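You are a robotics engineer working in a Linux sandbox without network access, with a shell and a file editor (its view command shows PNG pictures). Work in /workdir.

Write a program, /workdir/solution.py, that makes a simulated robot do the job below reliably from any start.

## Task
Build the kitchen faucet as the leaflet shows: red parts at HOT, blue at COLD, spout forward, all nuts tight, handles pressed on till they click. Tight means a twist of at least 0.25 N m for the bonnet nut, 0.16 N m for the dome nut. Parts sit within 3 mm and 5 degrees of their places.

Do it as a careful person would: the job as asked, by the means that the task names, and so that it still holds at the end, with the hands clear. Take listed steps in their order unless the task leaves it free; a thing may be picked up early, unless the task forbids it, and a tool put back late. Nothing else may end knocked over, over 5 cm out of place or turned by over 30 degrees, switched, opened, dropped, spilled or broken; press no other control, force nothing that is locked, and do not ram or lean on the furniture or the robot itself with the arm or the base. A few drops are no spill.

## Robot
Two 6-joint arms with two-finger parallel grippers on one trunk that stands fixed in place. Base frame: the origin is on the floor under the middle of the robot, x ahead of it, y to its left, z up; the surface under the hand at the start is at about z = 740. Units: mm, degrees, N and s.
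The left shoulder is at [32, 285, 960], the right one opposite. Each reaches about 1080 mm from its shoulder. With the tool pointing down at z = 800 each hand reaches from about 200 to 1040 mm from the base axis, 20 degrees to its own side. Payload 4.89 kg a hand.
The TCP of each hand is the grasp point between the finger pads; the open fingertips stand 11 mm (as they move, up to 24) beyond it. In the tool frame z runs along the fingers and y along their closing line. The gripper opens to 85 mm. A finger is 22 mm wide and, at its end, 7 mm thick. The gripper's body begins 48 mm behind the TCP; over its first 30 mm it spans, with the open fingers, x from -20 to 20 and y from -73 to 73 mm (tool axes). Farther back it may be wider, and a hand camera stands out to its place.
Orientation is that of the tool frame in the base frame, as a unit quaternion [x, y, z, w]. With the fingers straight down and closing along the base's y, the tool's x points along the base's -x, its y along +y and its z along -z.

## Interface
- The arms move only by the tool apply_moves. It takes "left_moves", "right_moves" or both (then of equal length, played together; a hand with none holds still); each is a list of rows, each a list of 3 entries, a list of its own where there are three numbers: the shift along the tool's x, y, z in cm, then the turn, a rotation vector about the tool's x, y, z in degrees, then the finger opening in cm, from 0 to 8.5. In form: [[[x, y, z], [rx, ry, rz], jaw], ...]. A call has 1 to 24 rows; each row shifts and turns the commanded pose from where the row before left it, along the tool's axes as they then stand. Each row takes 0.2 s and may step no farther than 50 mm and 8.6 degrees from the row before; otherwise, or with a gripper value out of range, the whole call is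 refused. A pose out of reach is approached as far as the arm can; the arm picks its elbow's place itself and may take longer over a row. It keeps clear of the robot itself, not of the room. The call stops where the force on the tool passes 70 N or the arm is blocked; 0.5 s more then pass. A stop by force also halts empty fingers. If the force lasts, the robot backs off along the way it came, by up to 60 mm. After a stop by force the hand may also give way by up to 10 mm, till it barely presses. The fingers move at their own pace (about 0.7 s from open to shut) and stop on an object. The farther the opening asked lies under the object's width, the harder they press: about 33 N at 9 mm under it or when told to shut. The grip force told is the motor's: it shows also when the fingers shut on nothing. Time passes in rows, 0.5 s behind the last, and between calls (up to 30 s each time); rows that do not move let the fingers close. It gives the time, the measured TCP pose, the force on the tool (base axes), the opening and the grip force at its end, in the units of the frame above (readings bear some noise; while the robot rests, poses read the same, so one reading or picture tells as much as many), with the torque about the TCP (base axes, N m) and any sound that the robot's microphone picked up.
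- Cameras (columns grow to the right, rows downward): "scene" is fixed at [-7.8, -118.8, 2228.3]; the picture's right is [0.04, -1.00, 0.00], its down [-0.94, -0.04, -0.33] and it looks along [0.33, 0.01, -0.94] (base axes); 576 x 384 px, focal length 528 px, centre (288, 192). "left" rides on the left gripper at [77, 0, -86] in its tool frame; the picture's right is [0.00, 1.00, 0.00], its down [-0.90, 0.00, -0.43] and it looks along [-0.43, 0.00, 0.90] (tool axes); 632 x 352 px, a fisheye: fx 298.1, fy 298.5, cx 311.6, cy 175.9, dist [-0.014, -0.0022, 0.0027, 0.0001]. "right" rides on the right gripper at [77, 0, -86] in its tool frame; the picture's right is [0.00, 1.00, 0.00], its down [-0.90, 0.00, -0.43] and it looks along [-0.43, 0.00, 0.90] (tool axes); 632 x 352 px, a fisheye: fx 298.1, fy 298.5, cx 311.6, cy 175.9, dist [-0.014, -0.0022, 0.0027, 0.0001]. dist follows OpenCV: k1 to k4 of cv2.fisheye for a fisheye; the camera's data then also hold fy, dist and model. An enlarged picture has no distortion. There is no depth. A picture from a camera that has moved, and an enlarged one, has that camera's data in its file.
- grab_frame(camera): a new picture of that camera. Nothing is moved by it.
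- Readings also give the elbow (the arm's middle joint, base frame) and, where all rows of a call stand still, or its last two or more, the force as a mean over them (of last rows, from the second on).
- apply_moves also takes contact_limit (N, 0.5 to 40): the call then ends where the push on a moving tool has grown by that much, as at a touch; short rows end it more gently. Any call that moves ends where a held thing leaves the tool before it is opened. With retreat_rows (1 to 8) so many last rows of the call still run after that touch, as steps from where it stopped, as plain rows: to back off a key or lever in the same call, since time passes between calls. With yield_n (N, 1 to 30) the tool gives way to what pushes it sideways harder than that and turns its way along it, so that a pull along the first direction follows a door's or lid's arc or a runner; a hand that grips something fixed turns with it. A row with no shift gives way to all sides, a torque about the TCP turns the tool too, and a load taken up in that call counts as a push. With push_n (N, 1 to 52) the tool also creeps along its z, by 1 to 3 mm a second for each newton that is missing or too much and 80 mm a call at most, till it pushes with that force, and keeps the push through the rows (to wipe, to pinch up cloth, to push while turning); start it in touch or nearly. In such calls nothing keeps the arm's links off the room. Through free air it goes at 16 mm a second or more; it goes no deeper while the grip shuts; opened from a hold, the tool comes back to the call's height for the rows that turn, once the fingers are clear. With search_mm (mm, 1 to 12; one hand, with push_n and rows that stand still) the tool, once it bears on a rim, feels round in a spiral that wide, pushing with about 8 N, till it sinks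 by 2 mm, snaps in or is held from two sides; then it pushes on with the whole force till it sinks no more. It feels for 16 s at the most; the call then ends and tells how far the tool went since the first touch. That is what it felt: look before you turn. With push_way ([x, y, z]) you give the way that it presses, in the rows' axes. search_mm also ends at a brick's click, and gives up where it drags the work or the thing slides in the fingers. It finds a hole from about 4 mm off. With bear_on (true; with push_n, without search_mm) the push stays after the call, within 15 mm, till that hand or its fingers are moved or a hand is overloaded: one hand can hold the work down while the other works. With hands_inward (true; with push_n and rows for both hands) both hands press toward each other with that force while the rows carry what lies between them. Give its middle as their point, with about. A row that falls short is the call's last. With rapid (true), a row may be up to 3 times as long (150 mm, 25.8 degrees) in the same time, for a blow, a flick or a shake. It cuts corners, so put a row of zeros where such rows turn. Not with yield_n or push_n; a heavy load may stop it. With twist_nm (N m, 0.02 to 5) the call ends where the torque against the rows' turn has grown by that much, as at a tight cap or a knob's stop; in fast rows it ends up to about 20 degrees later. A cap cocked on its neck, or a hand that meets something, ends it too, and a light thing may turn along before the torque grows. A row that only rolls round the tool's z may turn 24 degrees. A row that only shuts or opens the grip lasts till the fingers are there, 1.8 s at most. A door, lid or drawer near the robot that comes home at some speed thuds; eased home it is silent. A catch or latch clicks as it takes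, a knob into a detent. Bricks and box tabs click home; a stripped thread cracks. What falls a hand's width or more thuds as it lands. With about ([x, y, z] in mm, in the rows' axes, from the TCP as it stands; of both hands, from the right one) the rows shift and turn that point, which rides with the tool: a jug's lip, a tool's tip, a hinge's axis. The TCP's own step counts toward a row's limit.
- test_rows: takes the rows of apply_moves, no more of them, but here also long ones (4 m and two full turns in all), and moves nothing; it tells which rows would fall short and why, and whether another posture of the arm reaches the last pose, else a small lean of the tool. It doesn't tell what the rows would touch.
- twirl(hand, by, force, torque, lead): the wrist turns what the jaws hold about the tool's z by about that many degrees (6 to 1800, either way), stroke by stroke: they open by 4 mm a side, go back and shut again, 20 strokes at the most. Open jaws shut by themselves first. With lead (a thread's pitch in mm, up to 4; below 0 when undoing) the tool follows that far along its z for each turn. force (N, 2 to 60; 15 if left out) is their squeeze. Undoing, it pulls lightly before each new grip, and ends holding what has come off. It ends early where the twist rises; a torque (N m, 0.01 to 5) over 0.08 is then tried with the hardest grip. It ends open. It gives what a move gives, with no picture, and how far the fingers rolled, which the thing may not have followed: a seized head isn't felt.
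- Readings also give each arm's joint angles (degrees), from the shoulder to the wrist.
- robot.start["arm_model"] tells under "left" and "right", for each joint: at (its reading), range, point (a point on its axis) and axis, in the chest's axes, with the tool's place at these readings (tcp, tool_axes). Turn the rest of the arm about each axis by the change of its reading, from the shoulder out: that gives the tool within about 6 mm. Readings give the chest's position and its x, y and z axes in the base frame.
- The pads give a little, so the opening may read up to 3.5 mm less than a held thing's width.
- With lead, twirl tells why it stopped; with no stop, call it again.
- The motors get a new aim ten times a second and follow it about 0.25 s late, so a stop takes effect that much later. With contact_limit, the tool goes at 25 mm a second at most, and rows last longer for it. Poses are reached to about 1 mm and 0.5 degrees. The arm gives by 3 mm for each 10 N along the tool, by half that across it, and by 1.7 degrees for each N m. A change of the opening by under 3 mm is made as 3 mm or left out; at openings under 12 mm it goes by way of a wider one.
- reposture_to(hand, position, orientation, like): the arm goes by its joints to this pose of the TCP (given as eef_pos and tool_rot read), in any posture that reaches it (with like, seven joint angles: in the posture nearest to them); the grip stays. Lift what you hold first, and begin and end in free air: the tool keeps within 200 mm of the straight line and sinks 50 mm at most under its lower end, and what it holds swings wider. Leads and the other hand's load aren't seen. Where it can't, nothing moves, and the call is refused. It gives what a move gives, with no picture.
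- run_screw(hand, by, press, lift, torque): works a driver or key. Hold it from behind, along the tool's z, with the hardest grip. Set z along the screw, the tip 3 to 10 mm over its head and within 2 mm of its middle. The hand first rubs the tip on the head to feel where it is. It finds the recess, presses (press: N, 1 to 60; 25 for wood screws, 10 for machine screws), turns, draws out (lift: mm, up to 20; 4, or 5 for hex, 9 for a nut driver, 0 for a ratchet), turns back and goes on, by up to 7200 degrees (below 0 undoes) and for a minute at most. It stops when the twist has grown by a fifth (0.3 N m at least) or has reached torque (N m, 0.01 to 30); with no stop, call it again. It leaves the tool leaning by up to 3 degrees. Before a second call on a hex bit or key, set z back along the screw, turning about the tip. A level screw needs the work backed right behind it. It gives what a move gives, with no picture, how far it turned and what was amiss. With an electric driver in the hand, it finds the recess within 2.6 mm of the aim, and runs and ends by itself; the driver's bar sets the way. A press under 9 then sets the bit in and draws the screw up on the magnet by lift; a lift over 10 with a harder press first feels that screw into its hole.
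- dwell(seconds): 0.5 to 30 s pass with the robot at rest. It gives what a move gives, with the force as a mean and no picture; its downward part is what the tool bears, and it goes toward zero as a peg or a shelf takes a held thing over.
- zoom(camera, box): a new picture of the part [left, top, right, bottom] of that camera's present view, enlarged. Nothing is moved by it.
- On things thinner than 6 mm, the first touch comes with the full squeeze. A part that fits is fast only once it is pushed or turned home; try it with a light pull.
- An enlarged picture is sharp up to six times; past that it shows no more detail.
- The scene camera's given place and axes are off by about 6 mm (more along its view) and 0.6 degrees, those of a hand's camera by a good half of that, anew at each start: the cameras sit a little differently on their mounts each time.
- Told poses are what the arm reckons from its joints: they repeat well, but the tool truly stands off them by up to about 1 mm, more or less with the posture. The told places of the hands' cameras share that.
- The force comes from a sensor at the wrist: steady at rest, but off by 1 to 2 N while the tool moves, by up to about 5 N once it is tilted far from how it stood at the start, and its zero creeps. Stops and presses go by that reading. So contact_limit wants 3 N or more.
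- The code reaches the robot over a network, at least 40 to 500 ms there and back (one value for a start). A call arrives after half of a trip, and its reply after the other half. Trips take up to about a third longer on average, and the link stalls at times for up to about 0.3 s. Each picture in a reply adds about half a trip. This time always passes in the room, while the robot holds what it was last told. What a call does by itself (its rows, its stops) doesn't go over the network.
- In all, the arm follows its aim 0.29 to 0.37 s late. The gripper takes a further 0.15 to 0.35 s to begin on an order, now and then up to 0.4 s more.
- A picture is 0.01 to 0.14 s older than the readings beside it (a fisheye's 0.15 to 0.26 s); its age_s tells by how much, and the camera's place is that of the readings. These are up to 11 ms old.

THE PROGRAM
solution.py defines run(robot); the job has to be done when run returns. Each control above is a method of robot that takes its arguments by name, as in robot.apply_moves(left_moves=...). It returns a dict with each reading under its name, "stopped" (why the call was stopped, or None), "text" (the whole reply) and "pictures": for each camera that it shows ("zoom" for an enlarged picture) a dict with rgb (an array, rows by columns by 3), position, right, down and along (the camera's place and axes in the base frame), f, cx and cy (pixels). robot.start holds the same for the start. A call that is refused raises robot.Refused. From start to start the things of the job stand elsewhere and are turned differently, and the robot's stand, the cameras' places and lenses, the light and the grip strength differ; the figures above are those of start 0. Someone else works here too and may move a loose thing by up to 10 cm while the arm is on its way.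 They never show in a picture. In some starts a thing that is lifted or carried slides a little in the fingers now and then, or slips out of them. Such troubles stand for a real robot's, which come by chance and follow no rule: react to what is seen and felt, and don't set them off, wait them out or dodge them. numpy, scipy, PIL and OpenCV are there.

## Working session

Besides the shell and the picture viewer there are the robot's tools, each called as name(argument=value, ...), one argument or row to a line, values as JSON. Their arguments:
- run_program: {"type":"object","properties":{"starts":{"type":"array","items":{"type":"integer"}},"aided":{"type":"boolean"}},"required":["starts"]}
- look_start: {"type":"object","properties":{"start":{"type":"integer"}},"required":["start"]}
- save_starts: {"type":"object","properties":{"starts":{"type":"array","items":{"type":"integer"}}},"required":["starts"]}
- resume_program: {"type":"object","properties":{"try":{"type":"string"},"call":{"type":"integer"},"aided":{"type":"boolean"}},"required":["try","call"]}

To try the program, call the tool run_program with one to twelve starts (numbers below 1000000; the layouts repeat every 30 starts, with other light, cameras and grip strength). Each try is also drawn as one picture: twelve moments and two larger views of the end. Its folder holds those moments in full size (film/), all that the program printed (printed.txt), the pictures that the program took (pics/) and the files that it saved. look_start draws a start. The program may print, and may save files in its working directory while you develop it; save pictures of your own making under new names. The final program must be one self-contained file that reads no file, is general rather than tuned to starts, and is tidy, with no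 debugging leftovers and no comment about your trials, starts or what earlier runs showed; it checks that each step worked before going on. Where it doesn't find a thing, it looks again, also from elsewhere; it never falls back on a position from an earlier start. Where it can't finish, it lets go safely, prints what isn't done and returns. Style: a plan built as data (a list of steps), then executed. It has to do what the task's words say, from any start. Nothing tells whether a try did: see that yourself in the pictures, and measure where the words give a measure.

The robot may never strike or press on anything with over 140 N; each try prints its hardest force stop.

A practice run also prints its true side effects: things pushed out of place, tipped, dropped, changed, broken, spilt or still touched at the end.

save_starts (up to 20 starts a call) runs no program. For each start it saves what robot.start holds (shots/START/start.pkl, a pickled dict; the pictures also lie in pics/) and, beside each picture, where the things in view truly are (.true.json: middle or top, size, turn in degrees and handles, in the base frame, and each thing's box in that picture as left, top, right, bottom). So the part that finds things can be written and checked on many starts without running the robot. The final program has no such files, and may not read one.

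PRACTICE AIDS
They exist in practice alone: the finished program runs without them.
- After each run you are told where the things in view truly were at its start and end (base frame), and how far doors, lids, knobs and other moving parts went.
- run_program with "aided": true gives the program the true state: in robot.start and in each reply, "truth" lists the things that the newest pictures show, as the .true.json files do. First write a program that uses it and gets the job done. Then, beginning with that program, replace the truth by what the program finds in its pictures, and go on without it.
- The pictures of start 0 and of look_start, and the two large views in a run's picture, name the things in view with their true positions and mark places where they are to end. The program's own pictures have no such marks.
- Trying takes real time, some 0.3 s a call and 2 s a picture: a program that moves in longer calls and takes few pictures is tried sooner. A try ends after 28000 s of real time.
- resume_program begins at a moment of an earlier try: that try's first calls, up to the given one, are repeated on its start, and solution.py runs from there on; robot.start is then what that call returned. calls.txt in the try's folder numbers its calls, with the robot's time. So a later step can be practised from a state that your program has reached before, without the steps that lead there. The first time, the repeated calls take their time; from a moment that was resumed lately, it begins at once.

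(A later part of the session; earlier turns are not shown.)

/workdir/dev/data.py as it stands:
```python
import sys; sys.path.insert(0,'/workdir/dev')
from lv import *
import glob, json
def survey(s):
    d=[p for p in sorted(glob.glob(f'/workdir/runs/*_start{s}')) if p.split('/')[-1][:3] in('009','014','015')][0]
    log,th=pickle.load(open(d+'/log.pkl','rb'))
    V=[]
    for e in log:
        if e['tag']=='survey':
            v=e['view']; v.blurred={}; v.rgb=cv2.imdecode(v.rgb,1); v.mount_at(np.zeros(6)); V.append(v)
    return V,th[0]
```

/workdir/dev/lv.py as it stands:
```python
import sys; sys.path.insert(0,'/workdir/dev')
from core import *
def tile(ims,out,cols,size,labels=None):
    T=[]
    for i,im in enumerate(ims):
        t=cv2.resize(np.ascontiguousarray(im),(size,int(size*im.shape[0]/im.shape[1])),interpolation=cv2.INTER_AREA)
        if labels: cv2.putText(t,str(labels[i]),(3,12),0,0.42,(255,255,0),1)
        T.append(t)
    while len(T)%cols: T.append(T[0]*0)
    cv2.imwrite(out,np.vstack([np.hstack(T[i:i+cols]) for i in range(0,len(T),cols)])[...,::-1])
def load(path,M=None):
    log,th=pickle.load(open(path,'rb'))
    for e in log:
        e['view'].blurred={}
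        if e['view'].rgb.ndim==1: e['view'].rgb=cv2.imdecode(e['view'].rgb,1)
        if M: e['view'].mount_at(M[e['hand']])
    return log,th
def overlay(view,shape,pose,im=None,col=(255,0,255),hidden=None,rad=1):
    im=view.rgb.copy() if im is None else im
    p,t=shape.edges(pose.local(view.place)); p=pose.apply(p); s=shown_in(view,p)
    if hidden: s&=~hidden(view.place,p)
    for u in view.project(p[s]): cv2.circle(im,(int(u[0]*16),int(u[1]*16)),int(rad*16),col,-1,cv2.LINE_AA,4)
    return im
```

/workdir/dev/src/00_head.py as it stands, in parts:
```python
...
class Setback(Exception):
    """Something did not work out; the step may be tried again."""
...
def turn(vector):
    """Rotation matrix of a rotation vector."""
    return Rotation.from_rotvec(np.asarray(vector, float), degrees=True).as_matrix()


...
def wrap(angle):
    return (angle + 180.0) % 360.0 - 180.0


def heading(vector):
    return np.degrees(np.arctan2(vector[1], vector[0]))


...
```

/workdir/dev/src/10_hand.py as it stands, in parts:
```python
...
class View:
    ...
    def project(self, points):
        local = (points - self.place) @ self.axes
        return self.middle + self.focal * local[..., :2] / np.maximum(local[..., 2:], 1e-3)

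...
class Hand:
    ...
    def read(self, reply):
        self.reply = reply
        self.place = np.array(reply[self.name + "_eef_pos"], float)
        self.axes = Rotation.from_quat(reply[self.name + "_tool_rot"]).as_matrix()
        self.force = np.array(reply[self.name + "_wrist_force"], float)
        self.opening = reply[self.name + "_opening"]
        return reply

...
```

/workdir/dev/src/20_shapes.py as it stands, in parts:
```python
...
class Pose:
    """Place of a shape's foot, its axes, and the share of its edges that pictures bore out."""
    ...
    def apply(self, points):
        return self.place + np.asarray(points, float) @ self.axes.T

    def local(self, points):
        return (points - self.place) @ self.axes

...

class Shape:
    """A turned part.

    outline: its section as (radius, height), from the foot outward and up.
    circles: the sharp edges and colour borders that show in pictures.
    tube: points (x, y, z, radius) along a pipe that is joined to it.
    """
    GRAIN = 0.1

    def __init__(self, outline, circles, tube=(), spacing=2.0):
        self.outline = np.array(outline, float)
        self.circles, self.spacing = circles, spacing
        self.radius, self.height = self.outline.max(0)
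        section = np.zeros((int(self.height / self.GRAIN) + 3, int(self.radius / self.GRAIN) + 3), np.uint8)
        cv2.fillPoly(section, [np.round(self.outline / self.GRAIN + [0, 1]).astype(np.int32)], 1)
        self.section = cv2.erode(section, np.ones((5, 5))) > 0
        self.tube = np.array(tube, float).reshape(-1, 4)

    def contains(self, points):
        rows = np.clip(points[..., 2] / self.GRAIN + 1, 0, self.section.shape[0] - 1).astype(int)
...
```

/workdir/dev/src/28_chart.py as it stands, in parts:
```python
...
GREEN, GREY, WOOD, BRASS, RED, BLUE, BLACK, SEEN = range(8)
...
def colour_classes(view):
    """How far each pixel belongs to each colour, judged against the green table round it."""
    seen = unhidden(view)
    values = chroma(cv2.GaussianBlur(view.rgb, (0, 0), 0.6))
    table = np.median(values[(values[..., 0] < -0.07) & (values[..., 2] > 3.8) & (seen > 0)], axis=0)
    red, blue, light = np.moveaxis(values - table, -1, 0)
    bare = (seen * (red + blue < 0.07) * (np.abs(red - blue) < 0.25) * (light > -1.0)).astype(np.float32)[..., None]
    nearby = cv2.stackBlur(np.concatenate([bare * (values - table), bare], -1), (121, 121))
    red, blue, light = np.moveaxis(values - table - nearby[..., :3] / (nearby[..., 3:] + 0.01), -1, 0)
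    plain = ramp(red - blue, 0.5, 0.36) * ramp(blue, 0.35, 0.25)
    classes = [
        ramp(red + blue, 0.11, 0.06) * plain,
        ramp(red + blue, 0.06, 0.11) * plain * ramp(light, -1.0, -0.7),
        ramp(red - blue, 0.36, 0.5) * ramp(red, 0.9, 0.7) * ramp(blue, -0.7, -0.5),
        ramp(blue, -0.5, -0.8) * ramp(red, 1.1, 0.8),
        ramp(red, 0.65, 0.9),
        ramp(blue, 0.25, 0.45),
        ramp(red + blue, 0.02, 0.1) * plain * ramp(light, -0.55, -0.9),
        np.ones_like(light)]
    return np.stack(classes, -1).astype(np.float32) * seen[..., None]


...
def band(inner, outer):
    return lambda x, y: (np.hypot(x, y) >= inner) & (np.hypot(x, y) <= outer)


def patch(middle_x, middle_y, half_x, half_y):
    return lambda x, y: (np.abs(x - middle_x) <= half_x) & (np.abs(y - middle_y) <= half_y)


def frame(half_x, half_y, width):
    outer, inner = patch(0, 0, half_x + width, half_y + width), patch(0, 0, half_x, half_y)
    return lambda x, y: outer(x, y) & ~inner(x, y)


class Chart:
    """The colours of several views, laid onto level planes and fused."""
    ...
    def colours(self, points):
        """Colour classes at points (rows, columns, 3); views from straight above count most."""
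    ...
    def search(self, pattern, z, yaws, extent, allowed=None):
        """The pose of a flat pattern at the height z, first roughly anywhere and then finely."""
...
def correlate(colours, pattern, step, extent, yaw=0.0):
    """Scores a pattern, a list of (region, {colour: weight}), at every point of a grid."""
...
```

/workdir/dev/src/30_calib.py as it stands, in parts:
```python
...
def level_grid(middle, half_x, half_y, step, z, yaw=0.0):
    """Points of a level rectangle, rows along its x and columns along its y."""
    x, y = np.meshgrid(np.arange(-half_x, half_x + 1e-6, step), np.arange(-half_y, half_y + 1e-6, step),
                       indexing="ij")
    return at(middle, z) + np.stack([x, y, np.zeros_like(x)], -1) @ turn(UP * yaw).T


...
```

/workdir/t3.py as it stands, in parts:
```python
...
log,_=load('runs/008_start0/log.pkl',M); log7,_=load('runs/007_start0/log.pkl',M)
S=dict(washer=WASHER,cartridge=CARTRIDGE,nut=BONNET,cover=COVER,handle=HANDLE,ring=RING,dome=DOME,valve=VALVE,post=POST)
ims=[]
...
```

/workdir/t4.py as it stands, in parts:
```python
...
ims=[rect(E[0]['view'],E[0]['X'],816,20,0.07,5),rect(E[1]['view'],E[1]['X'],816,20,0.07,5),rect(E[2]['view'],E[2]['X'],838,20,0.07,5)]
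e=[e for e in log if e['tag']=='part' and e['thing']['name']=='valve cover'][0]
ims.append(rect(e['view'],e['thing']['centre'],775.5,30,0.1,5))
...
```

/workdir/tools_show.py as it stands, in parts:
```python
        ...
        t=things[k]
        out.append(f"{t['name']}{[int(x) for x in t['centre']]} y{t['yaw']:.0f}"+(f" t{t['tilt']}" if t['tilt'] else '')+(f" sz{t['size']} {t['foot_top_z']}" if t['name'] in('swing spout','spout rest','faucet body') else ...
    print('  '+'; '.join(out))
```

View /tmp/s.png

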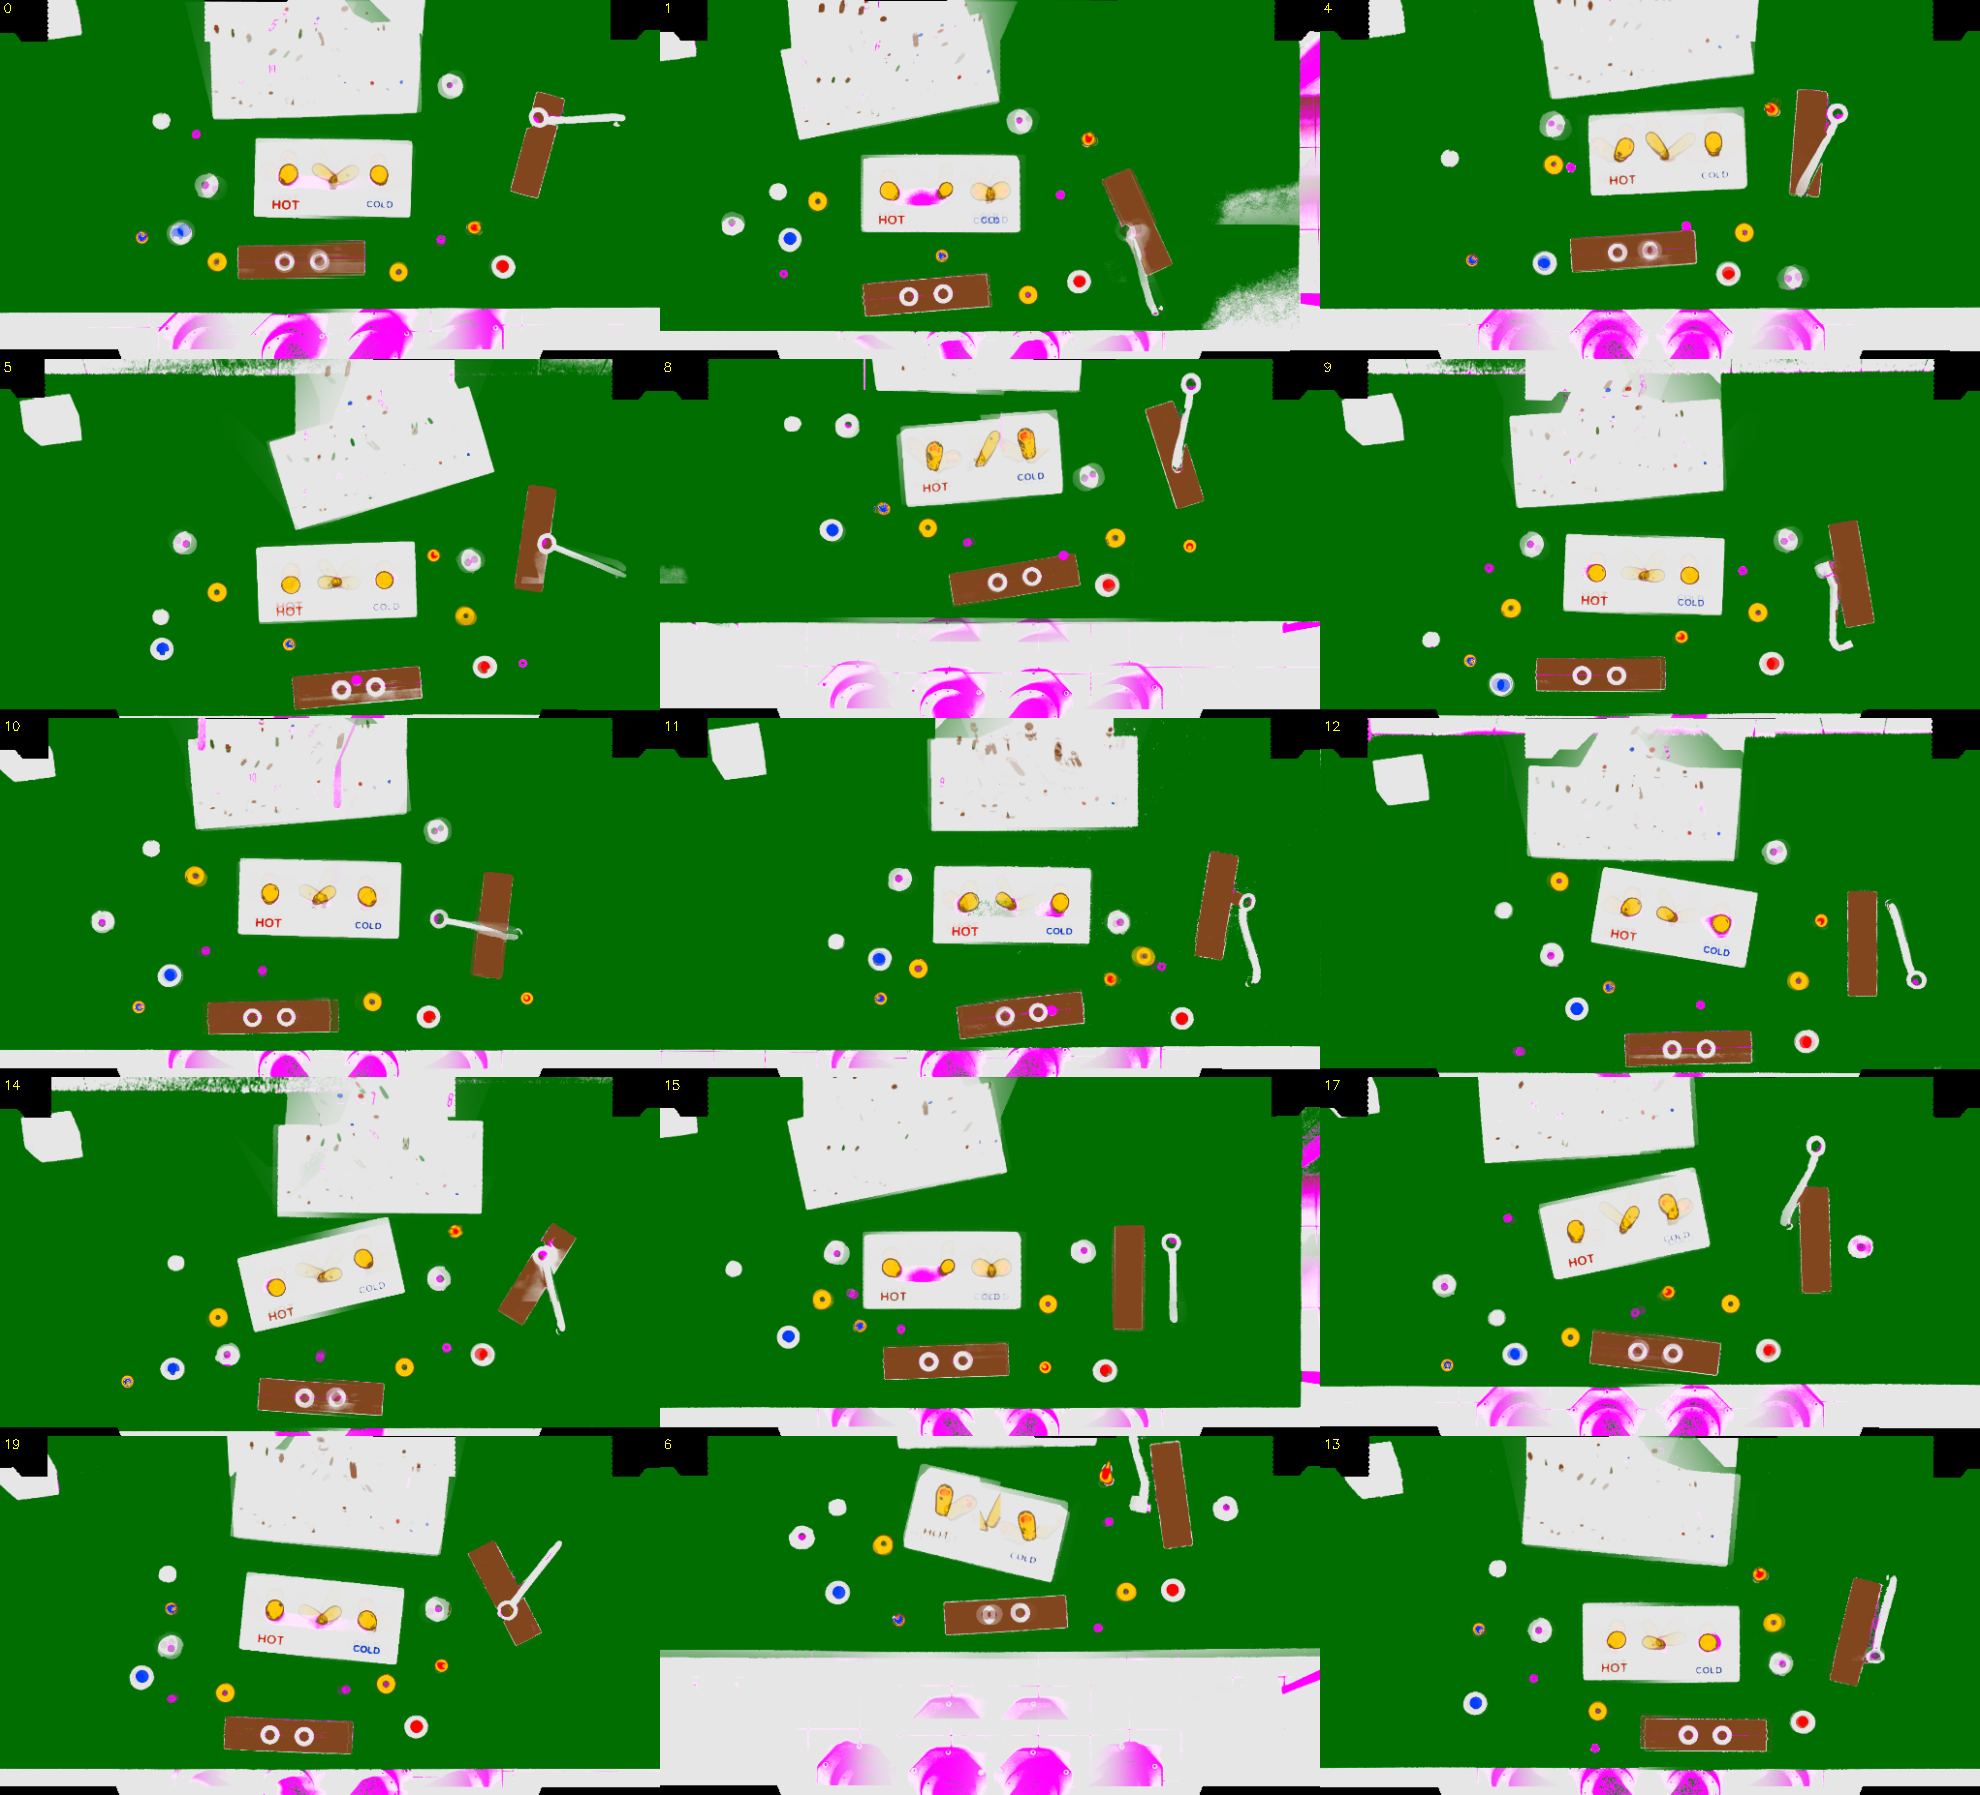

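```bash
cd /workdir && sed -i 's/bare = (seen \* (red + blue < 0.07)/bare = (seen * (red + blue < 0.09)/' dev/src/28_chart.py && cat > dev/src/35_room.py <<'E'


# ---------------------------------------------------------------- what stands where

@dataclass(frozen=True, eq=False)
class Part:
    """A kind of part.

    wall: width, lowest and highest level of the wall that is gripped.
    bite: the fingertips' level in a straight grip.
    pattern: its colours from above, at the given level.
    """
    name: str
    shape: Shape
    count: int
    wall: tuple
    bite: float
    level: float
    pattern: list
    reversible: bool = False


def coloured_parts(word, colour):
    return (Part(word + " handle", HANDLE, 1, (45.0, 6, 22), 8.0, 26,
                 [(band(0, 10), {colour: 1.0}), (band(15, 21), {GREY: 0.2, GREEN: -0.5, BRASS: -1.5})]),
            Part(word + " cartridge", CARTRIDGE, 1, (14.0, 17, 31), 20.0, 26,
                 [(band(0, 7), {colour: 1.1}), (band(0, 14), {BRASS: 0.6, GREY: -0.6}), (band(19, 24), {BRASS: -1.0})]))


HOT_HANDLE, HOT_CARTRIDGE = coloured_parts("hot", RED)
COLD_HANDLE, COLD_CARTRIDGE = coloured_parts("cold", BLUE)
BONNET_NUT = Part("bonnet nut", BONNET, 2, (39.0, 0, 14), 4.0, 16,
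                  [(band(10, 18), {BRASS: 1.0}), (band(0, 6), {RED: -0.5, BLUE: -0.5}), (band(24, 28), {BRASS: -1.0})])
VALVE_COVER = Part("valve cover", COVER, 2, (49.4, 0, 31), 15.0, 34,
                   [(band(10, 17), {GREY: 0.4, BLACK: 0.3}), (band(19, 24), {GREY: 0.5, BLACK: 0.4}),
                    (band(0, 6), {BLACK: 0.2}), (band(33, 39), {GREY: -0.8})])
DOME_NUT = Part("dome nut", DOME, 1, (36.0, 0, 16), 4.0, 16,
                [(band(0, 8), {GREY: 0.5, BLACK: 0.3}), (band(9, 16), {GREY: 0.5, BLACK: 0.3}),
                 (band(21, 27), {GREY: -1.0})])
SLIP_RING = Part("slip ring", RING, 2, (36.0, 0, 4), 0.4, 6,
                 [(band(12.5, 17), {GREY: 1.0}), (band(0, 8), {GREY: -0.7}), (band(21, 26), {GREY: -0.7})], True)
SEAT_WASHER = Part("seat washer", WASHER, 2, (19.4, 0, 6), 3.0, 6,
                   [(band(3, 8.5), {BLACK: 1.1}), (band(13, 18), {BLACK: -0.8, GREY: -0.5})], True)
SWING_SPOUT = Part("swing spout", SPOUT, 1, (17.9, 0, 0), 0.0, 45,
                   [(patch(0, 0, 80, 6), {GREY: 1.0}), (patch(0, 24, 80, 6), {GREY: -0.7}),
                    (patch(0, -24, 80, 6), {GREY: -0.7})])
TURNED_PARTS = (HOT_HANDLE, COLD_HANDLE, HOT_CARTRIDGE, COLD_CARTRIDGE, BONNET_NUT, SLIP_RING, VALVE_COVER, DOME_NUT,
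                SEAT_WASHER)

BODY_PATTERN = [(patch(0, 0, 73, 158), {GREEN: -1.0, WOOD: -1.0}), (frame(60, 145, 13), {GREY: 0.5}),
                (frame(77, 162, 12), {GREEN: 0.5}), (patch(-51, 99, 8, 26), {RED: 0.5}),
                (patch(-51, -99, 8, 26), {BLUE: 0.5})]
BOARD_PATTERN = [(frame(26, 122, 8), {WOOD: 0.5}), (patch(0, 0, 34, 130), {WOOD: 0.5, GREEN: -1.0}),
                 (frame(34, 130, 8), {WOOD: -0.8})]
REST_PATTERN = [(frame(100, 22, 8), {WOOD: 0.5}), (patch(0, 0, 108, 30), {WOOD: 0.5, GREEN: -1.0}),
                (frame(108, 30, 8), {WOOD: -0.8})]
LEAFLET_PATTERN = [(patch(12, 0, 12, 210), {GREY: 0.5, GREEN: -0.5}), (patch(-8, 0, 8, 210), {GREEN: 0.3, GREY: -0.3}),
                   (patch(12, 220, 12, 10), {GREEN: 0.2}), (patch(12, -220, 12, 10), {GREEN: 0.2})]

SEATS = {"HOT": (0.0, 100.0), "POST": (0.0, 0.0), "COLD": (0.0, -100.0)}
DECK = TABLE + 50.0
BLOCKS = {"body": [(0, 0, 75, 160, 36), (0, 0, 30, 130, 50)],
          "board": [(0, 0, 34, 130, 6), (0, 0, 9.5, 130, 15)],
          "rest": [(0, 0, 108, 30, 12), (-87.5, 0, 15, 16, 46), (77.5, 0, 10.5, 10.5, 35)],
          "leaflet": [(97, 0, 97 - 12 * k, 210, 33 * (k + 1)) for k in range(8)]}


@dataclass(eq=False)
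class Thing:
    """A loose part where it was seen; part is None where it is not known which."""
    part: Part
    pose: Pose


class Terrain:
    """A height map of the table top with a grain of 1 mm."""
    CORNER = np.array([0.0, -900.0])

    def __init__(self, heights=None):
        self.heights = np.full((1300, 1800), TABLE, np.float32) if heights is None else heights

    def cells(self, points):
        cells = np.clip(points[..., :2] - self.CORNER + 0.5, 0, np.array(self.heights.shape) - 1).astype(int)
        return cells[..., 0], cells[..., 1]

    def under(self, points):
        return self.heights[self.cells(np.asarray(points, float))]

    def add(self, points):
        np.maximum.at(self.heights, self.cells(points), points[..., 2].astype(np.float32))

    def widened(self, margin):
        disc = cv2.getStructuringElement(cv2.MORPH_ELLIPSE, (2 * margin + 1,) * 2)
        return Terrain(cv2.dilate(self.heights, disc))


class Room:
    """The furniture, the loose parts and the parts that are mounted."""

    def __init__(self):
        self.furniture, self.loose, self.mounted = {}, [], []
        self.ground, self.table = Terrain(), None

    def seat(self, name, z=DECK):
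        return at(self.furniture["body"].apply([*SEATS[name], 0.0]), z)

    def clear_of(self, name, points, margin):
        if name not in self.furniture:
            return np.ones(points.shape[:-1], bool)
        x, y, _ = np.moveaxis(self.furniture[name].local(points), -1, 0)
        middle_x, middle_y, half_x, half_y, _ = BLOCKS[name][0]
        return ~patch(middle_x, middle_y, half_x + margin, half_y + margin)(x, y)

    def read_furniture(self, chart):
        self.furniture = {}
        for name, pattern, z, yaws, extent in (("body", BODY_PATTERN, BLOCK_TOP, (-60, 60), 196),
                                               ("board", BOARD_PATTERN, TABLE + 7, (-90, 84), 146),
                                               ("rest", REST_PATTERN, TABLE + 12, (-90, 84), 124),
                                               ("leaflet", LEAFLET_PATTERN, TABLE, (-48, 48), 232)):
            pose = chart.search(pattern, z, yaws, extent, lambda grid: np.all(
                [self.clear_of(known, grid, -6) for known in ("body", "board")], axis=0))
            if pose.match > 0.45:
                self.furniture[name] = pose
        if "body" not in self.furniture:
            raise Setback("the faucet body is not seen")
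        self.ground = Terrain()
        for name, pose in self.furniture.items():
            for x, y, half_x, half_y, height in BLOCKS[name]:
                self.ground.add(level_grid(pose.apply([x, y, 0]), half_x, half_y, 0.7, TABLE + height,
                                           heading(pose.axes[:, 0])))
        grid = level_grid([600, 0], 500, 720, 6.0, TABLE)
        green = cv2.erode((chart.colours(grid)[..., GREEN] > 0.7).astype(np.uint8), np.ones((3, 3)))
        self.table = cv2.convexHull(grid[green > 0][:, :2].astype(np.float32))

    def inset(self, place):
        """How far a place lies inside the table's edge."""
        return cv2.pointPolygonTest(self.table, (float(place[0]), float(place[1])), True)

    def missing(self, part):
        return part.count - sum(thing.part is part for thing in self.mounted)

    def read_parts(self, chart):
        """Finds the parts that are still loose, and whatever else lies about."""
        grid = level_grid([600, 0], 480, 700, 2.0, TABLE)
        free = self.clear_of("leaflet", grid - [0, 0, 0], 6) & self.clear_of("leaflet", grid - [150, 0, 0], 6)
        for name in SEATS:
            free &= np.linalg.norm((grid - self.seat(name))[..., :2], axis=-1) > 32
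        grid[..., 2] = np.minimum(cv2.medianBlur(self.ground.under(grid), 5), DECK)
        grid[..., 2][~self.clear_of("board", grid, 4)] = TABLE + 9
        self.loose = []

        def strike(pose, shape):
            for point in pose.apply(shape.skeleton):
                free[np.linalg.norm((grid - point)[..., :2], axis=-1) < shape.radius + 7] = False

        def peaks(scores, least):
            while True:
                best = np.unravel_index(np.argmax(scores * free), scores.shape)
                if scores[best] * free[best] < least:
                    return
                if self.inset(grid[best]) > -5:
                    yield Pose(at(grid[best], self.support(grid[best])), match=float(scores[best]))
                free[max(best[0] - 8, 0):best[0] + 9, max(best[1] - 8, 0):best[1] + 9] = False

        if self.missing(SWING_SPOUT):
            pose = self.find_spout(chart)
            if pose.match > 0.6:
                self.loose.append(Thing(SWING_SPOUT, pose))
        for thing in self.loose + self.mounted:
            strike(thing.pose, thing.part.shape)
        layers = {level: chart.colours(grid + UP * level) for level in {part.level for part in TURNED_PARTS}}
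        for part in TURNED_PARTS:
            scores = correlate(layers[part.level], part.pattern, 2.0, 40)
            for pose in itertools.islice(peaks(scores, 0.45), self.missing(part)):
                self.loose.append(Thing(part, pose))
                strike(pose, part.shape)

    def support(self, place):
        return float(np.percentile(self.ground.under(level_grid(place, 8, 8, 2.0, TABLE)), 70))

    def find_spout(self, chart):
        """The spout's pose that lays its middle line on metal in all views."""
        bar = chart.search(SWING_SPOUT.pattern, TABLE + 40, (-90, 84), 90,
                           lambda grid: self.clear_of("body", grid, 0) & self.clear_of("leaflet", grid, 0))
        near = sorted(zip(chart.views, chart.classes), key=lambda pair: gap(pair[0].place, bar.place))[:5]
        metals = [classes[..., GREY] + 0.5 * (classes[..., BLACK] + 1 - classes[..., SEEN]) for _, classes in near]
        angles = np.radians(np.arange(0, 360, 45))
        rim = [[15.5 * np.cos(angle), 15.5 * np.sin(angle), z] for angle in angles for z in (4, 26)]
        points = np.vstack([SPOUT.skeleton[1:], rim])

        def fit(pose, sigma):
            blurred = [cv2.GaussianBlur(metal, (0, 0), sigma) for metal in metals]

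            def moved(twist):
                return pose.moved(twist * [1, 1, 1, 0.02, 0.01, 0.01])

            def misfit(twist):
                placed = moved(twist).apply(points)
                return np.concatenate([1 - ndimage.map_coordinates(image, view.project(placed).T[::-1], order=1, cval=0.5)
                                       for (view, _), image in zip(near, blurred)])

            result = least_squares(misfit, np.zeros(6), max_nfev=30)
            return Pose(moved(result.x).place, moved(result.x).axes, 1 - float(result.fun.mean()))

        fits = []
        for yaw, roll in itertools.product((0, 180), (-80, 0, 80)):
            axes = bar.axes @ turn(UP * yaw) @ turn([roll, 0, 0]) @ turn([0, 12, 0])
            pose = Pose(at(bar.place, TABLE + (35 if roll == 0 else 20)) - axes @ [75, 0, 36], axes)
            for sigma in (7.0, 3.5, 1.5):
                pose = fit(pose, sigma)
            fits.append(pose)
        return max(fits, key=lambda pose: pose.match)
E
python3 - <<'E'
p='/workdir/dev/src/20_shapes.py'
s=open(p).read()
s=s.replace('''        self.tube = np.array(tube, float).reshape(-1, 4)
''','''        self.tube = np.array(tube, float).reshape(-1, 4)
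        self.skeleton = np.vstack([[0, 0, self.height / 2], subdivided(self.tube, 8.0)[:, :3]])
''')
s=s.replace('''class Shape:
''','''def subdivided(line, step):
    """The points of a line, with more between them so that none is over a step from the next."""
    pieces = [np.linspace(a, b, int(np.linalg.norm(b - a) / step) + 1, endpoint=False) for a, b in zip(line, line[1:])]
    return np.vstack(pieces + [line[-1:]])


class Shape:
''')
open(p,'w').write(s)
E
cat > dev/t_room.py <<'E'
import sys; sys.path.insert(0,'/workdir/dev')
from data import *
import time
NAMES={'body':'faucet body','board':'washer board','rest':'spout rest','leaflet':'leaflet'}
def check(V,th,s):
    t=time.time(); C=Chart(V); R=Room(); R.read_furniture(C); t1=time.time(); R.read_parts(C); t2=time.time()
    out=[]
    for k,p in R.furniture.items():
        T=[t for t in th if t['name']==NAMES[k]]
        c=p.apply([96.5,0,0]) if k=='leaflet' else p.place
        out.append(f"{k} {p.match:.2f}"+(f" d{gap(c,T[0]['centre']):.0f} a{wrap(heading(p.axes[:,0])-T[0]['yaw']-90):.0f}" if T else ''))
    o2=[]
    for x in R.loose:
        T=[t for t in th if t['name']==x.part.name]
        if x.part is SWING_SPOUT:
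            o2.append(f"spout {x.pose.match:.2f} d{(x.pose.apply([78,0,36.5])-T[0]['centre']).round()} tilt {x.pose.tilt:.0f}/{T[0]['tilt']} a{wrap(heading(x.pose.axes[:,0])-T[0]['yaw']+90):.0f}")
        else:
            d=min(gap(x.pose.place,t['centre']) for t in T); o2.append(f"{x.part.name[:6]} {x.pose.match:.2f}"+(f" !!{d:.0f}" if d>6 else ''))
    print(s,f'{t1-t:.1f}+{t2-t1:.1f}s',len(R.loose),'; '.join(out),'\n    ','; '.join(o2),flush=True)
    return C,R
if __name__=='__main__':
    for s in map(int,sys.argv[1:]):
        V,th=survey(s); check(V,th,s)
E
(python3 dev/t_room.py 0 1 2 3 4 5 6 7 8 9 > /tmp/o1 2>&1 & python3 dev/t_room.py 10 11 12 13 14 15 16 17 18 19 > /tmp/o2 2>&1; wait; cat /tmp/o1 /tmp/o2)
```

```text
0 2.1+2.8s 14 body 1.11 d2 a2; board 0.70 d4 a2; rest 0.80 d2 a0; leaflet 1.12 d2 a0 
     spout 1.00 d[ 208.  542. -161.] tilt 56/17 a127; hot ha 1.16; cold h 1.09; hot ca 0.98; cold c 0.90; bonnet 0.98 !!6; bonnet 0.96; slip r 0.89 !!6; slip r 0.82 !!540; valve  0.97; valve  0.96; dome n 0.99; seat w 1.01; seat w 0.96
1 2.0+2.8s 14 body 1.12 d4 a0; board 0.84 d4 a0; rest 0.68 d2 a0; leaflet 1.11 d4 a0 
     spout 0.93 d[361. 402. -33.] tilt 61/17 a96; hot ha 1.17; cold h 1.19; hot ca 1.18; cold c 0.83; bonnet 0.98; bonnet 0.97; slip r 1.00; slip r 1.00; valve  0.98; valve  0.93; dome n 1.00; seat w 1.05; seat w 1.00
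2 2.1+2.5s 13 body 1.14 d4 a0; board 0.85 d1 a0; rest 0.80 d4 a-1; leaflet 1.11 d1 a0 
     hot ha 1.17; cold h 1.17; hot ca 1.07; cold c 0.89; bonnet 0.99; bonnet 0.96; slip r 0.98; slip r 0.92; valve  1.06; valve  1.03; dome n 0.99; seat w 1.05; seat w 1.01
3 2.1+3.0s 14 body 1.14 d5 a0; board 0.81 d6 a1; rest 0.75 d7 a-1; leaflet 1.13 d9 a0 
     spout 1.00 d[ 337.  440. -161.] tilt 99/17 a-82; hot ha 1.15 !!7; cold h 1.16 !!6; hot ca 1.05 !!8; cold c 0.86; bonnet 0.99; bonnet 0.96; slip r 0.96; slip r 0.86; valve  0.98; valve  0.95 !!8; dome n 0.99; seat w 1.04; seat w 0.88 !!6
4 2.1+3.0s 14 body 0.96 d4 a0; board 0.84 d5 a0; rest 0.71 d4 a1; leaflet 1.09 
     spout 0.80 d[170. 274. -39.] tilt 61/5 a-84; hot ha 1.16; cold h 1.17 !!6; hot ca 1.32; cold c 0.84 !!6; bonnet 0.99; bonnet 0.99 !!7; slip r 0.88 !!6; slip r 0.81 !!483; valve  1.01 !!6; valve  0.98; dome n 1.00; seat w 1.05; seat w 1.03 !!7
5 2.1+3.1s 14 body 1.06 d2 a0; board 0.76 d2 a0; rest 0.79 d3 a0; leaflet 1.13 d2 a0 
     spout 1.00 d[253. 248. -68.] tilt 36/17 a-52; hot ha 1.04; cold h 1.14; hot ca 1.09; cold c 0.69; bonnet 0.99; bonnet 0.83; slip r 0.89; slip r 0.81; valve  0.97; valve  0.91; dome n 0.99; seat w 1.06; seat w 1.00
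6 2.1+2.9s 13 body 0.82 d3 a-2; board 0.78 d5 a1; rest 0.93 d7 a1; leaflet 1.05 
     spout 0.97 d[-119.  324.  -56.] tilt 50/90 a37; hot ha 1.19; cold h 1.20; hot ca 1.14 !!10; cold c 0.82 !!7; bonnet 0.99 !!7; bonnet 0.97; slip r 0.84; valve  1.03 !!7; valve  1.03; dome n 1.00 !!7; seat w 1.04; seat w 1.01 !!6
7 2.0+2.9s 14 body 1.03 d1 a0; board 0.76 d1 a1; rest 0.87 d4 a0; leaflet 1.07 d5 a2 
     spout 1.00 d[ 256.  276. -121.] tilt 53/2 a-43; hot ha 1.18; cold h 1.16; hot ca 1.21; cold c 0.72; bonnet 0.97; bonnet 0.91; slip r 1.00; slip r 0.96; valve  1.05; valve  1.01; dome n 0.98; seat w 0.97; seat w 0.71 !!860
8 2.1+3.1s 14 body 0.91 d4 a2; board 0.82 d4 a0; rest 0.81 d3 a1; leaflet 1.02 
     spout 0.94 d[-86. 377. -50.] tilt 85/7 a88; hot ha 1.13; cold h 1.16 !!7; hot ca 1.06; cold c 0.68; bonnet 0.98; bonnet 0.94; slip r 0.98; slip r 0.97; valve  1.01; valve  0.96 !!7; dome n 0.99; seat w 1.08; seat w 0.99
9 2.1+2.9s 14 body 1.10 d4 a1; board 0.80 d4 a0; rest 0.88 d7 a0; leaflet 1.07 d4 a0 
     spout 1.00 d[ 391.  390. -115.] tilt 56/96 a-25; hot ha 1.14 !!7; cold h 1.17; hot ca 1.15 !!8; cold c 0.79; bonnet 0.99; bonnet 0.98; slip r 1.00; slip r 0.98; valve  1.03; valve  1.01 !!7; dome n 1.00; seat w 1.06; seat w 1.02
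10 2.1+3.0s 14 body 1.10 d8 a0; board 0.76 d10 a0; rest 0.80 d1 a0; leaflet 1.04 
     spout 1.00 d[ 455.  332. -222.] tilt 83/12 a-78; hot ha 1.13; cold h 1.15 !!9; hot ca 1.09; cold c 0.66 !!11; bonnet 0.95; bonnet 0.89 !!9; slip r 0.99 !!9; slip r 0.98 !!9; valve  0.91 !!6; valve  0.91; dome n 1.00 !!9; seat w 0.99 !!7; seat w 0.99 !!10
11 2.0+2.9s 14 body 1.18 d4 a1; board 0.75 d6 a2; rest 0.86 d6 a0; leaflet 1.12 d3 a0 
     spout 1.00 d[ 381.  513. -150.] tilt 82/24 a162; hot ha 1.17 !!9; cold h 1.18; hot ca 0.93 !!8; cold c 0.92; bonnet 0.99; bonnet 0.79; slip r 0.99; slip r 0.94; valve  0.99; valve  0.88 !!8; dome n 0.99; seat w 0.96; seat w 0.91
12 2.1+3.0s 14 body 1.17 d4 a0; board 0.81 d4 a1; rest 0.91 d3 a1; leaflet 1.11 d4 a0 
     spout 0.67 d[-1. -8. -5.] tilt 26/12 a0; hot ha 1.16; cold h 1.20; hot ca 1.10 !!7; cold c 0.75; bonnet 0.96; bonnet 0.93 !!8; slip r 0.96; slip r 0.90; valve  0.99 !!6; valve  0.99 !!7; dome n 0.98; seat w 1.08; seat w 1.07
13 2.2+3.0s 14 body 1.02 d1 a-1; board 0.76 d2 a0; rest 0.91 d4 a0; leaflet 1.06 d2 a-1 
     spout 1.00 d[ 273.  498. -129.] tilt 104/12 a45; hot ha 1.13; cold h 1.19; hot ca 1.00 !!7; cold c 0.80; bonnet 0.97; bonnet 0.87; slip r 1.00; slip r 0.97; valve  0.98; valve  0.94; dome n 1.00; seat w 1.01; seat w 1.00
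14 2.1+2.9s 14 body 0.97 d5 a2; board 0.69 d5 a2; rest 0.63 d10 a0; leaflet 1.01 d13 a2 
     spout 0.92 d[217. 464. -68.] tilt 54/17 a-86; hot ha 1.11 !!11; cold h 1.09; hot ca 1.26 !!9; cold c 0.56; bonnet 0.99 !!9; bonnet 0.97; slip r 0.85; slip r 0.62 !!519; valve  0.99 !!10; valve  0.96; dome n 0.99; seat w 1.02 !!11; seat w 0.81
15 2.1+2.9s 14 body 0.98 d5 a0; board 0.84 d6 a0; rest 0.88 d4 a0; leaflet 1.15 d4 a0 
     spout 0.98 d[296. 408. -77.] tilt 93/12 a19; hot ha 1.09; cold h 1.19 !!7; hot ca 1.07; cold c 0.82 !!7; bonnet 0.98; bonnet 0.97; slip r 1.00 !!6; slip r 0.95; valve  1.01 !!7; valve  1.00; dome n 0.99 !!7; seat w 1.04 !!6; seat w 1.02 !!7
16 2.1+2.9s 14 body 1.19 d3 a1; board 0.85 d2 a1; rest 0.84 d0 a-1; leaflet 1.15 d3 a0 
     spout 1.00 d[ 300.  321. -124.] tilt 88/12 a-126; hot ha 1.17; cold h 1.19; hot ca 1.13; cold c 0.92 !!6; bonnet 0.98; bonnet 0.96; slip r 0.99; slip r 0.96; valve  1.00; valve  0.99; dome n 1.00; seat w 1.07; seat w 1.04
17 2.1+2.9s 14 body 0.99 d2 a0; board 0.74 d3 a2; rest 0.88 d6 a0; leaflet 1.04 
     spout 0.94 d[ 216.  364. -143.] tilt 88/12 a-148; hot ha 1.10 !!7; cold h 1.14; hot ca 1.02 !!9; cold c 0.75; bonnet 0.98 !!6; bonnet 0.97; slip r 0.85; slip r 0.82 !!530; valve  1.09 !!6; valve  0.94; dome n 0.98; seat w 1.01; seat w 0.83
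18 2.0+2.9s 14 body 1.06 d4 a1; board 0.77; rest 0.87 d1 a0; leaflet 1.13 d5 a0 
     spout 1.00 d[ 349.  453. -166.] tilt 106/12 a175; hot ha 1.19; cold h 1.18; hot ca 1.22; cold c 0.74 !!8; bonnet 0.97; bonnet 0.94 !!7; slip r 0.98 !!7; slip r 0.89 !!7; valve  0.93 !!8; valve  0.90; dome n 0.99; seat w 1.03; seat w 0.76
19 2.2+3.0s 14 body 1.16 d1 a0; board 0.86 d1 a0; rest 0.81 d1 a-1; leaflet 1.09 d2 a1 
     spout 0.98 d[133. 407. -66.] tilt 103/17 a-157; hot ha 1.19; cold h 1.20; hot ca 1.25; cold c 0.89 !!6; bonnet 0.99; bonnet 0.98; slip r 1.00; slip r 1.00; valve  1.01; valve  1.00; dome n 1.00; seat w 0.98; seat w 0.95
```

```bash
cd /workdir && python3 - <<'E'
p='/workdir/dev/src/35_room.py'
s=open(p).read()
s=s.replace('''        self.table = cv2.convexHull(grid[green > 0][:, :2].astype(np.float32))

    def inset(self, place):
        """How far a place lies inside the table's edge."""
        return cv2.pointPolygonTest(self.table, (float(place[0]), float(place[1])), True)
''','''        top = np.zeros(self.ground.heights.shape, np.uint8)
        cv2.fillConvexPoly(top, cv2.convexHull(np.stack(self.ground.cells(grid[green > 0])[::-1], -1)), 1)
        self.inset = Terrain(cv2.distanceTransform(top, cv2.DIST_L2, 3))
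''')
s=s.replace("self.ground, self.table = Terrain(), None","self.ground, self.inset = Terrain(), Terrain()")
s=s.replace('''        free = self.clear_of("leaflet", grid - [0, 0, 0], 6) & self.clear_of("leaflet", grid - [150, 0, 0], 6)
''','''        free = self.open_to_view(grid)
''')
s=s.replace('''                if self.inset(grid[best]) > -5:
                    yield Pose(at(grid[best], self.support(grid[best])), match=float(scores[best]))
                free[max(best[0] - 8, 0):best[0] + 9, max(best[1] - 8, 0):best[1] + 9] = False
''','''                yield Pose(at(grid[best], self.support(grid[best])), match=float(scores[best]))
''')
s=s.replace('''    def read_furniture(self''','''    def open_to_view(self, points):
        """Which points lie over the table and neither under nor behind the leaflet."""
        behind = [self.clear_of("leaflet", points - [depth, 0, 0], 6) for depth in (0, 150, 300)]
        return np.all(behind + [self.inset.under(points) > 0], axis=0)

    def read_furniture(self''')
s=s.replace('''lambda grid: self.clear_of("body", grid, 0) & self.clear_of("leaflet", grid, 0))''','''lambda grid: self.clear_of("body", grid, 8) & self.open_to_view(grid))''')
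s=s.replace('TABLE + 9\n','TABLE + 12\n')
s=s.replace('''[(patch(0, 0, 80, 6), {GREY: 1.0}), (patch(0, 24, 80, 6), {GREY: -0.7}),
                    (patch(0, -24, 80, 6), {GREY: -0.7})])''','''[(patch(0, 0, 80, 6), {GREY: 1.0, GREEN: -0.3}), (patch(0, 24, 80, 6), {GREY: -0.7, SEEN: 0.3}),
                    (patch(0, -24, 80, 6), {GREY: -0.7, SEEN: 0.3})])''')
open(p,'w').write(s)
E
sed -i 's/if d>6 else/if d>12 else/' dev/t_room.py
(python3 dev/t_room.py 0 1 2 3 4 5 6 7 8 9 > /tmp/o1 2>&1 & python3 dev/t_room.py 10 11 12 13 14 15 16 17 18 19 > /tmp/o2 2>&1; wait; cat /tmp/o1 /tmp/o2 | grep -v body | sed 's/; hot ha.*slip r \(.*\); slip/ .. slip/')
```

```text
     spout 0.67 d[ 4. -4. -2.] tilt 14/17 a1 .. slip r 0.65; valve  0.97; valve  0.96; dome n 0.99; seat w 1.01; seat w 0.96
     spout 0.71 d[0. 1. 8.] tilt 18/17 a1 .. slip r 1.00; valve  0.98; valve  0.93; dome n 1.00; seat w 1.05; seat w 1.00
     spout 0.77 d[0. 2. 5.] tilt 6/12 a0 .. slip r 0.96; valve  1.06; valve  1.03; dome n 0.99; seat w 1.05; seat w 1.01
     spout 0.71 d[ 5. -1.  0.] tilt 16/17 a-1 .. slip r 0.84; valve  0.98; valve  0.95; dome n 0.99; seat w 1.03; seat w 0.80
     spout 0.73 d[ 7. -2. 11.] tilt 11/5 a-3 .. slip r 0.72; valve  1.01; valve  0.98; dome n 1.00; seat w 1.05; seat w 1.03
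     spout 0.68 d[-2. -6. -2.] tilt 16/17 a-2 .. slip r 0.82; valve  0.97; valve  0.91; dome n 0.99; seat w 1.04; seat w 1.00
     spout 0.61 d[-9.  5. 10.] tilt 88/90 a-88; hot ha 1.19; cold h 1.20; hot ca 1.14; cold c 0.82; bonnet 0.99; bonnet 0.97; slip r 0.86; valve  1.03; valve  1.03; dome n 1.00; seat w 1.04; seat w 1.01
     spout 0.78 d[ 2.  1. 11.] tilt 3/2 a1 .. slip r 0.96; valve  1.05; valve  1.01; dome n 0.98; seat w 0.95; seat w 0.71 !!860
     spout 0.62 d[8. 1. 8.] tilt 11/7 a-3 .. slip r 0.94; valve  1.01; valve  0.96; dome n 0.99; seat w 1.08; seat w 0.99
     spout 0.74 d[ 1. -7.  8.] tilt 75/96 a157 .. slip r 0.97; valve  1.03; valve  1.01; dome n 1.00; seat w 1.06; seat w 1.02
     spout 1.00 d[ 365.  343. -133.] tilt 90/12 a103 .. slip r 0.97; valve  0.91; valve  0.91; dome n 1.00; seat w 0.99; seat w 0.99
     spout 0.62 d[ 6. -3. -9.] tilt 13/24 a-0 .. slip r 0.94; valve  0.99; valve  0.88; dome n 0.99; seat w 0.96; seat w 0.91
     spout 0.67 d[-1. -8. -5.] tilt 26/12 a0 .. slip r 0.93; valve  0.99; valve  0.99; dome n 0.98; seat w 1.08; seat w 1.07
     spout 0.76 d[-4. -2. -2.] tilt 13/12 a-1 .. slip r 0.98; valve  0.98; valve  0.94; dome n 1.00; seat w 1.01; seat w 1.00
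     spout 0.71 d[ 8.  4. 15.] tilt 25/17 a5 .. slip r 0.63; valve  0.99; valve  0.96; dome n 0.99; seat w 1.02; seat w 0.81
     spout 0.99 d[297. 406. -76.] tilt 79/12 a-9 .. slip r 0.98; valve  1.01; valve  1.00; dome n 0.99; seat w 1.04; seat w 1.02
     spout 0.73 d[-1. -1.  8.] tilt 15/12 a1 .. slip r 0.97; valve  1.00; valve  0.99; dome n 1.00; seat w 1.07; seat w 1.04
     spout 0.68 d[ 9. -8.  6.] tilt 9/12 a1 .. slip r 0.70; valve  1.09; valve  0.94; dome n 0.98; seat w 1.01; seat w 0.83
     spout 0.74 d[-3. -0.  9.] tilt 11/12 a-1 .. slip r 0.91; valve  0.93; valve  0.90; dome n 0.99; seat w 1.03; seat w 0.76
     spout 0.70 d[-1. -3.  7.] tilt 16/17 a2 .. slip r 0.99; valve  1.01; valve  1.00; dome n 1.00; seat w 0.98; seat w 0.95
```

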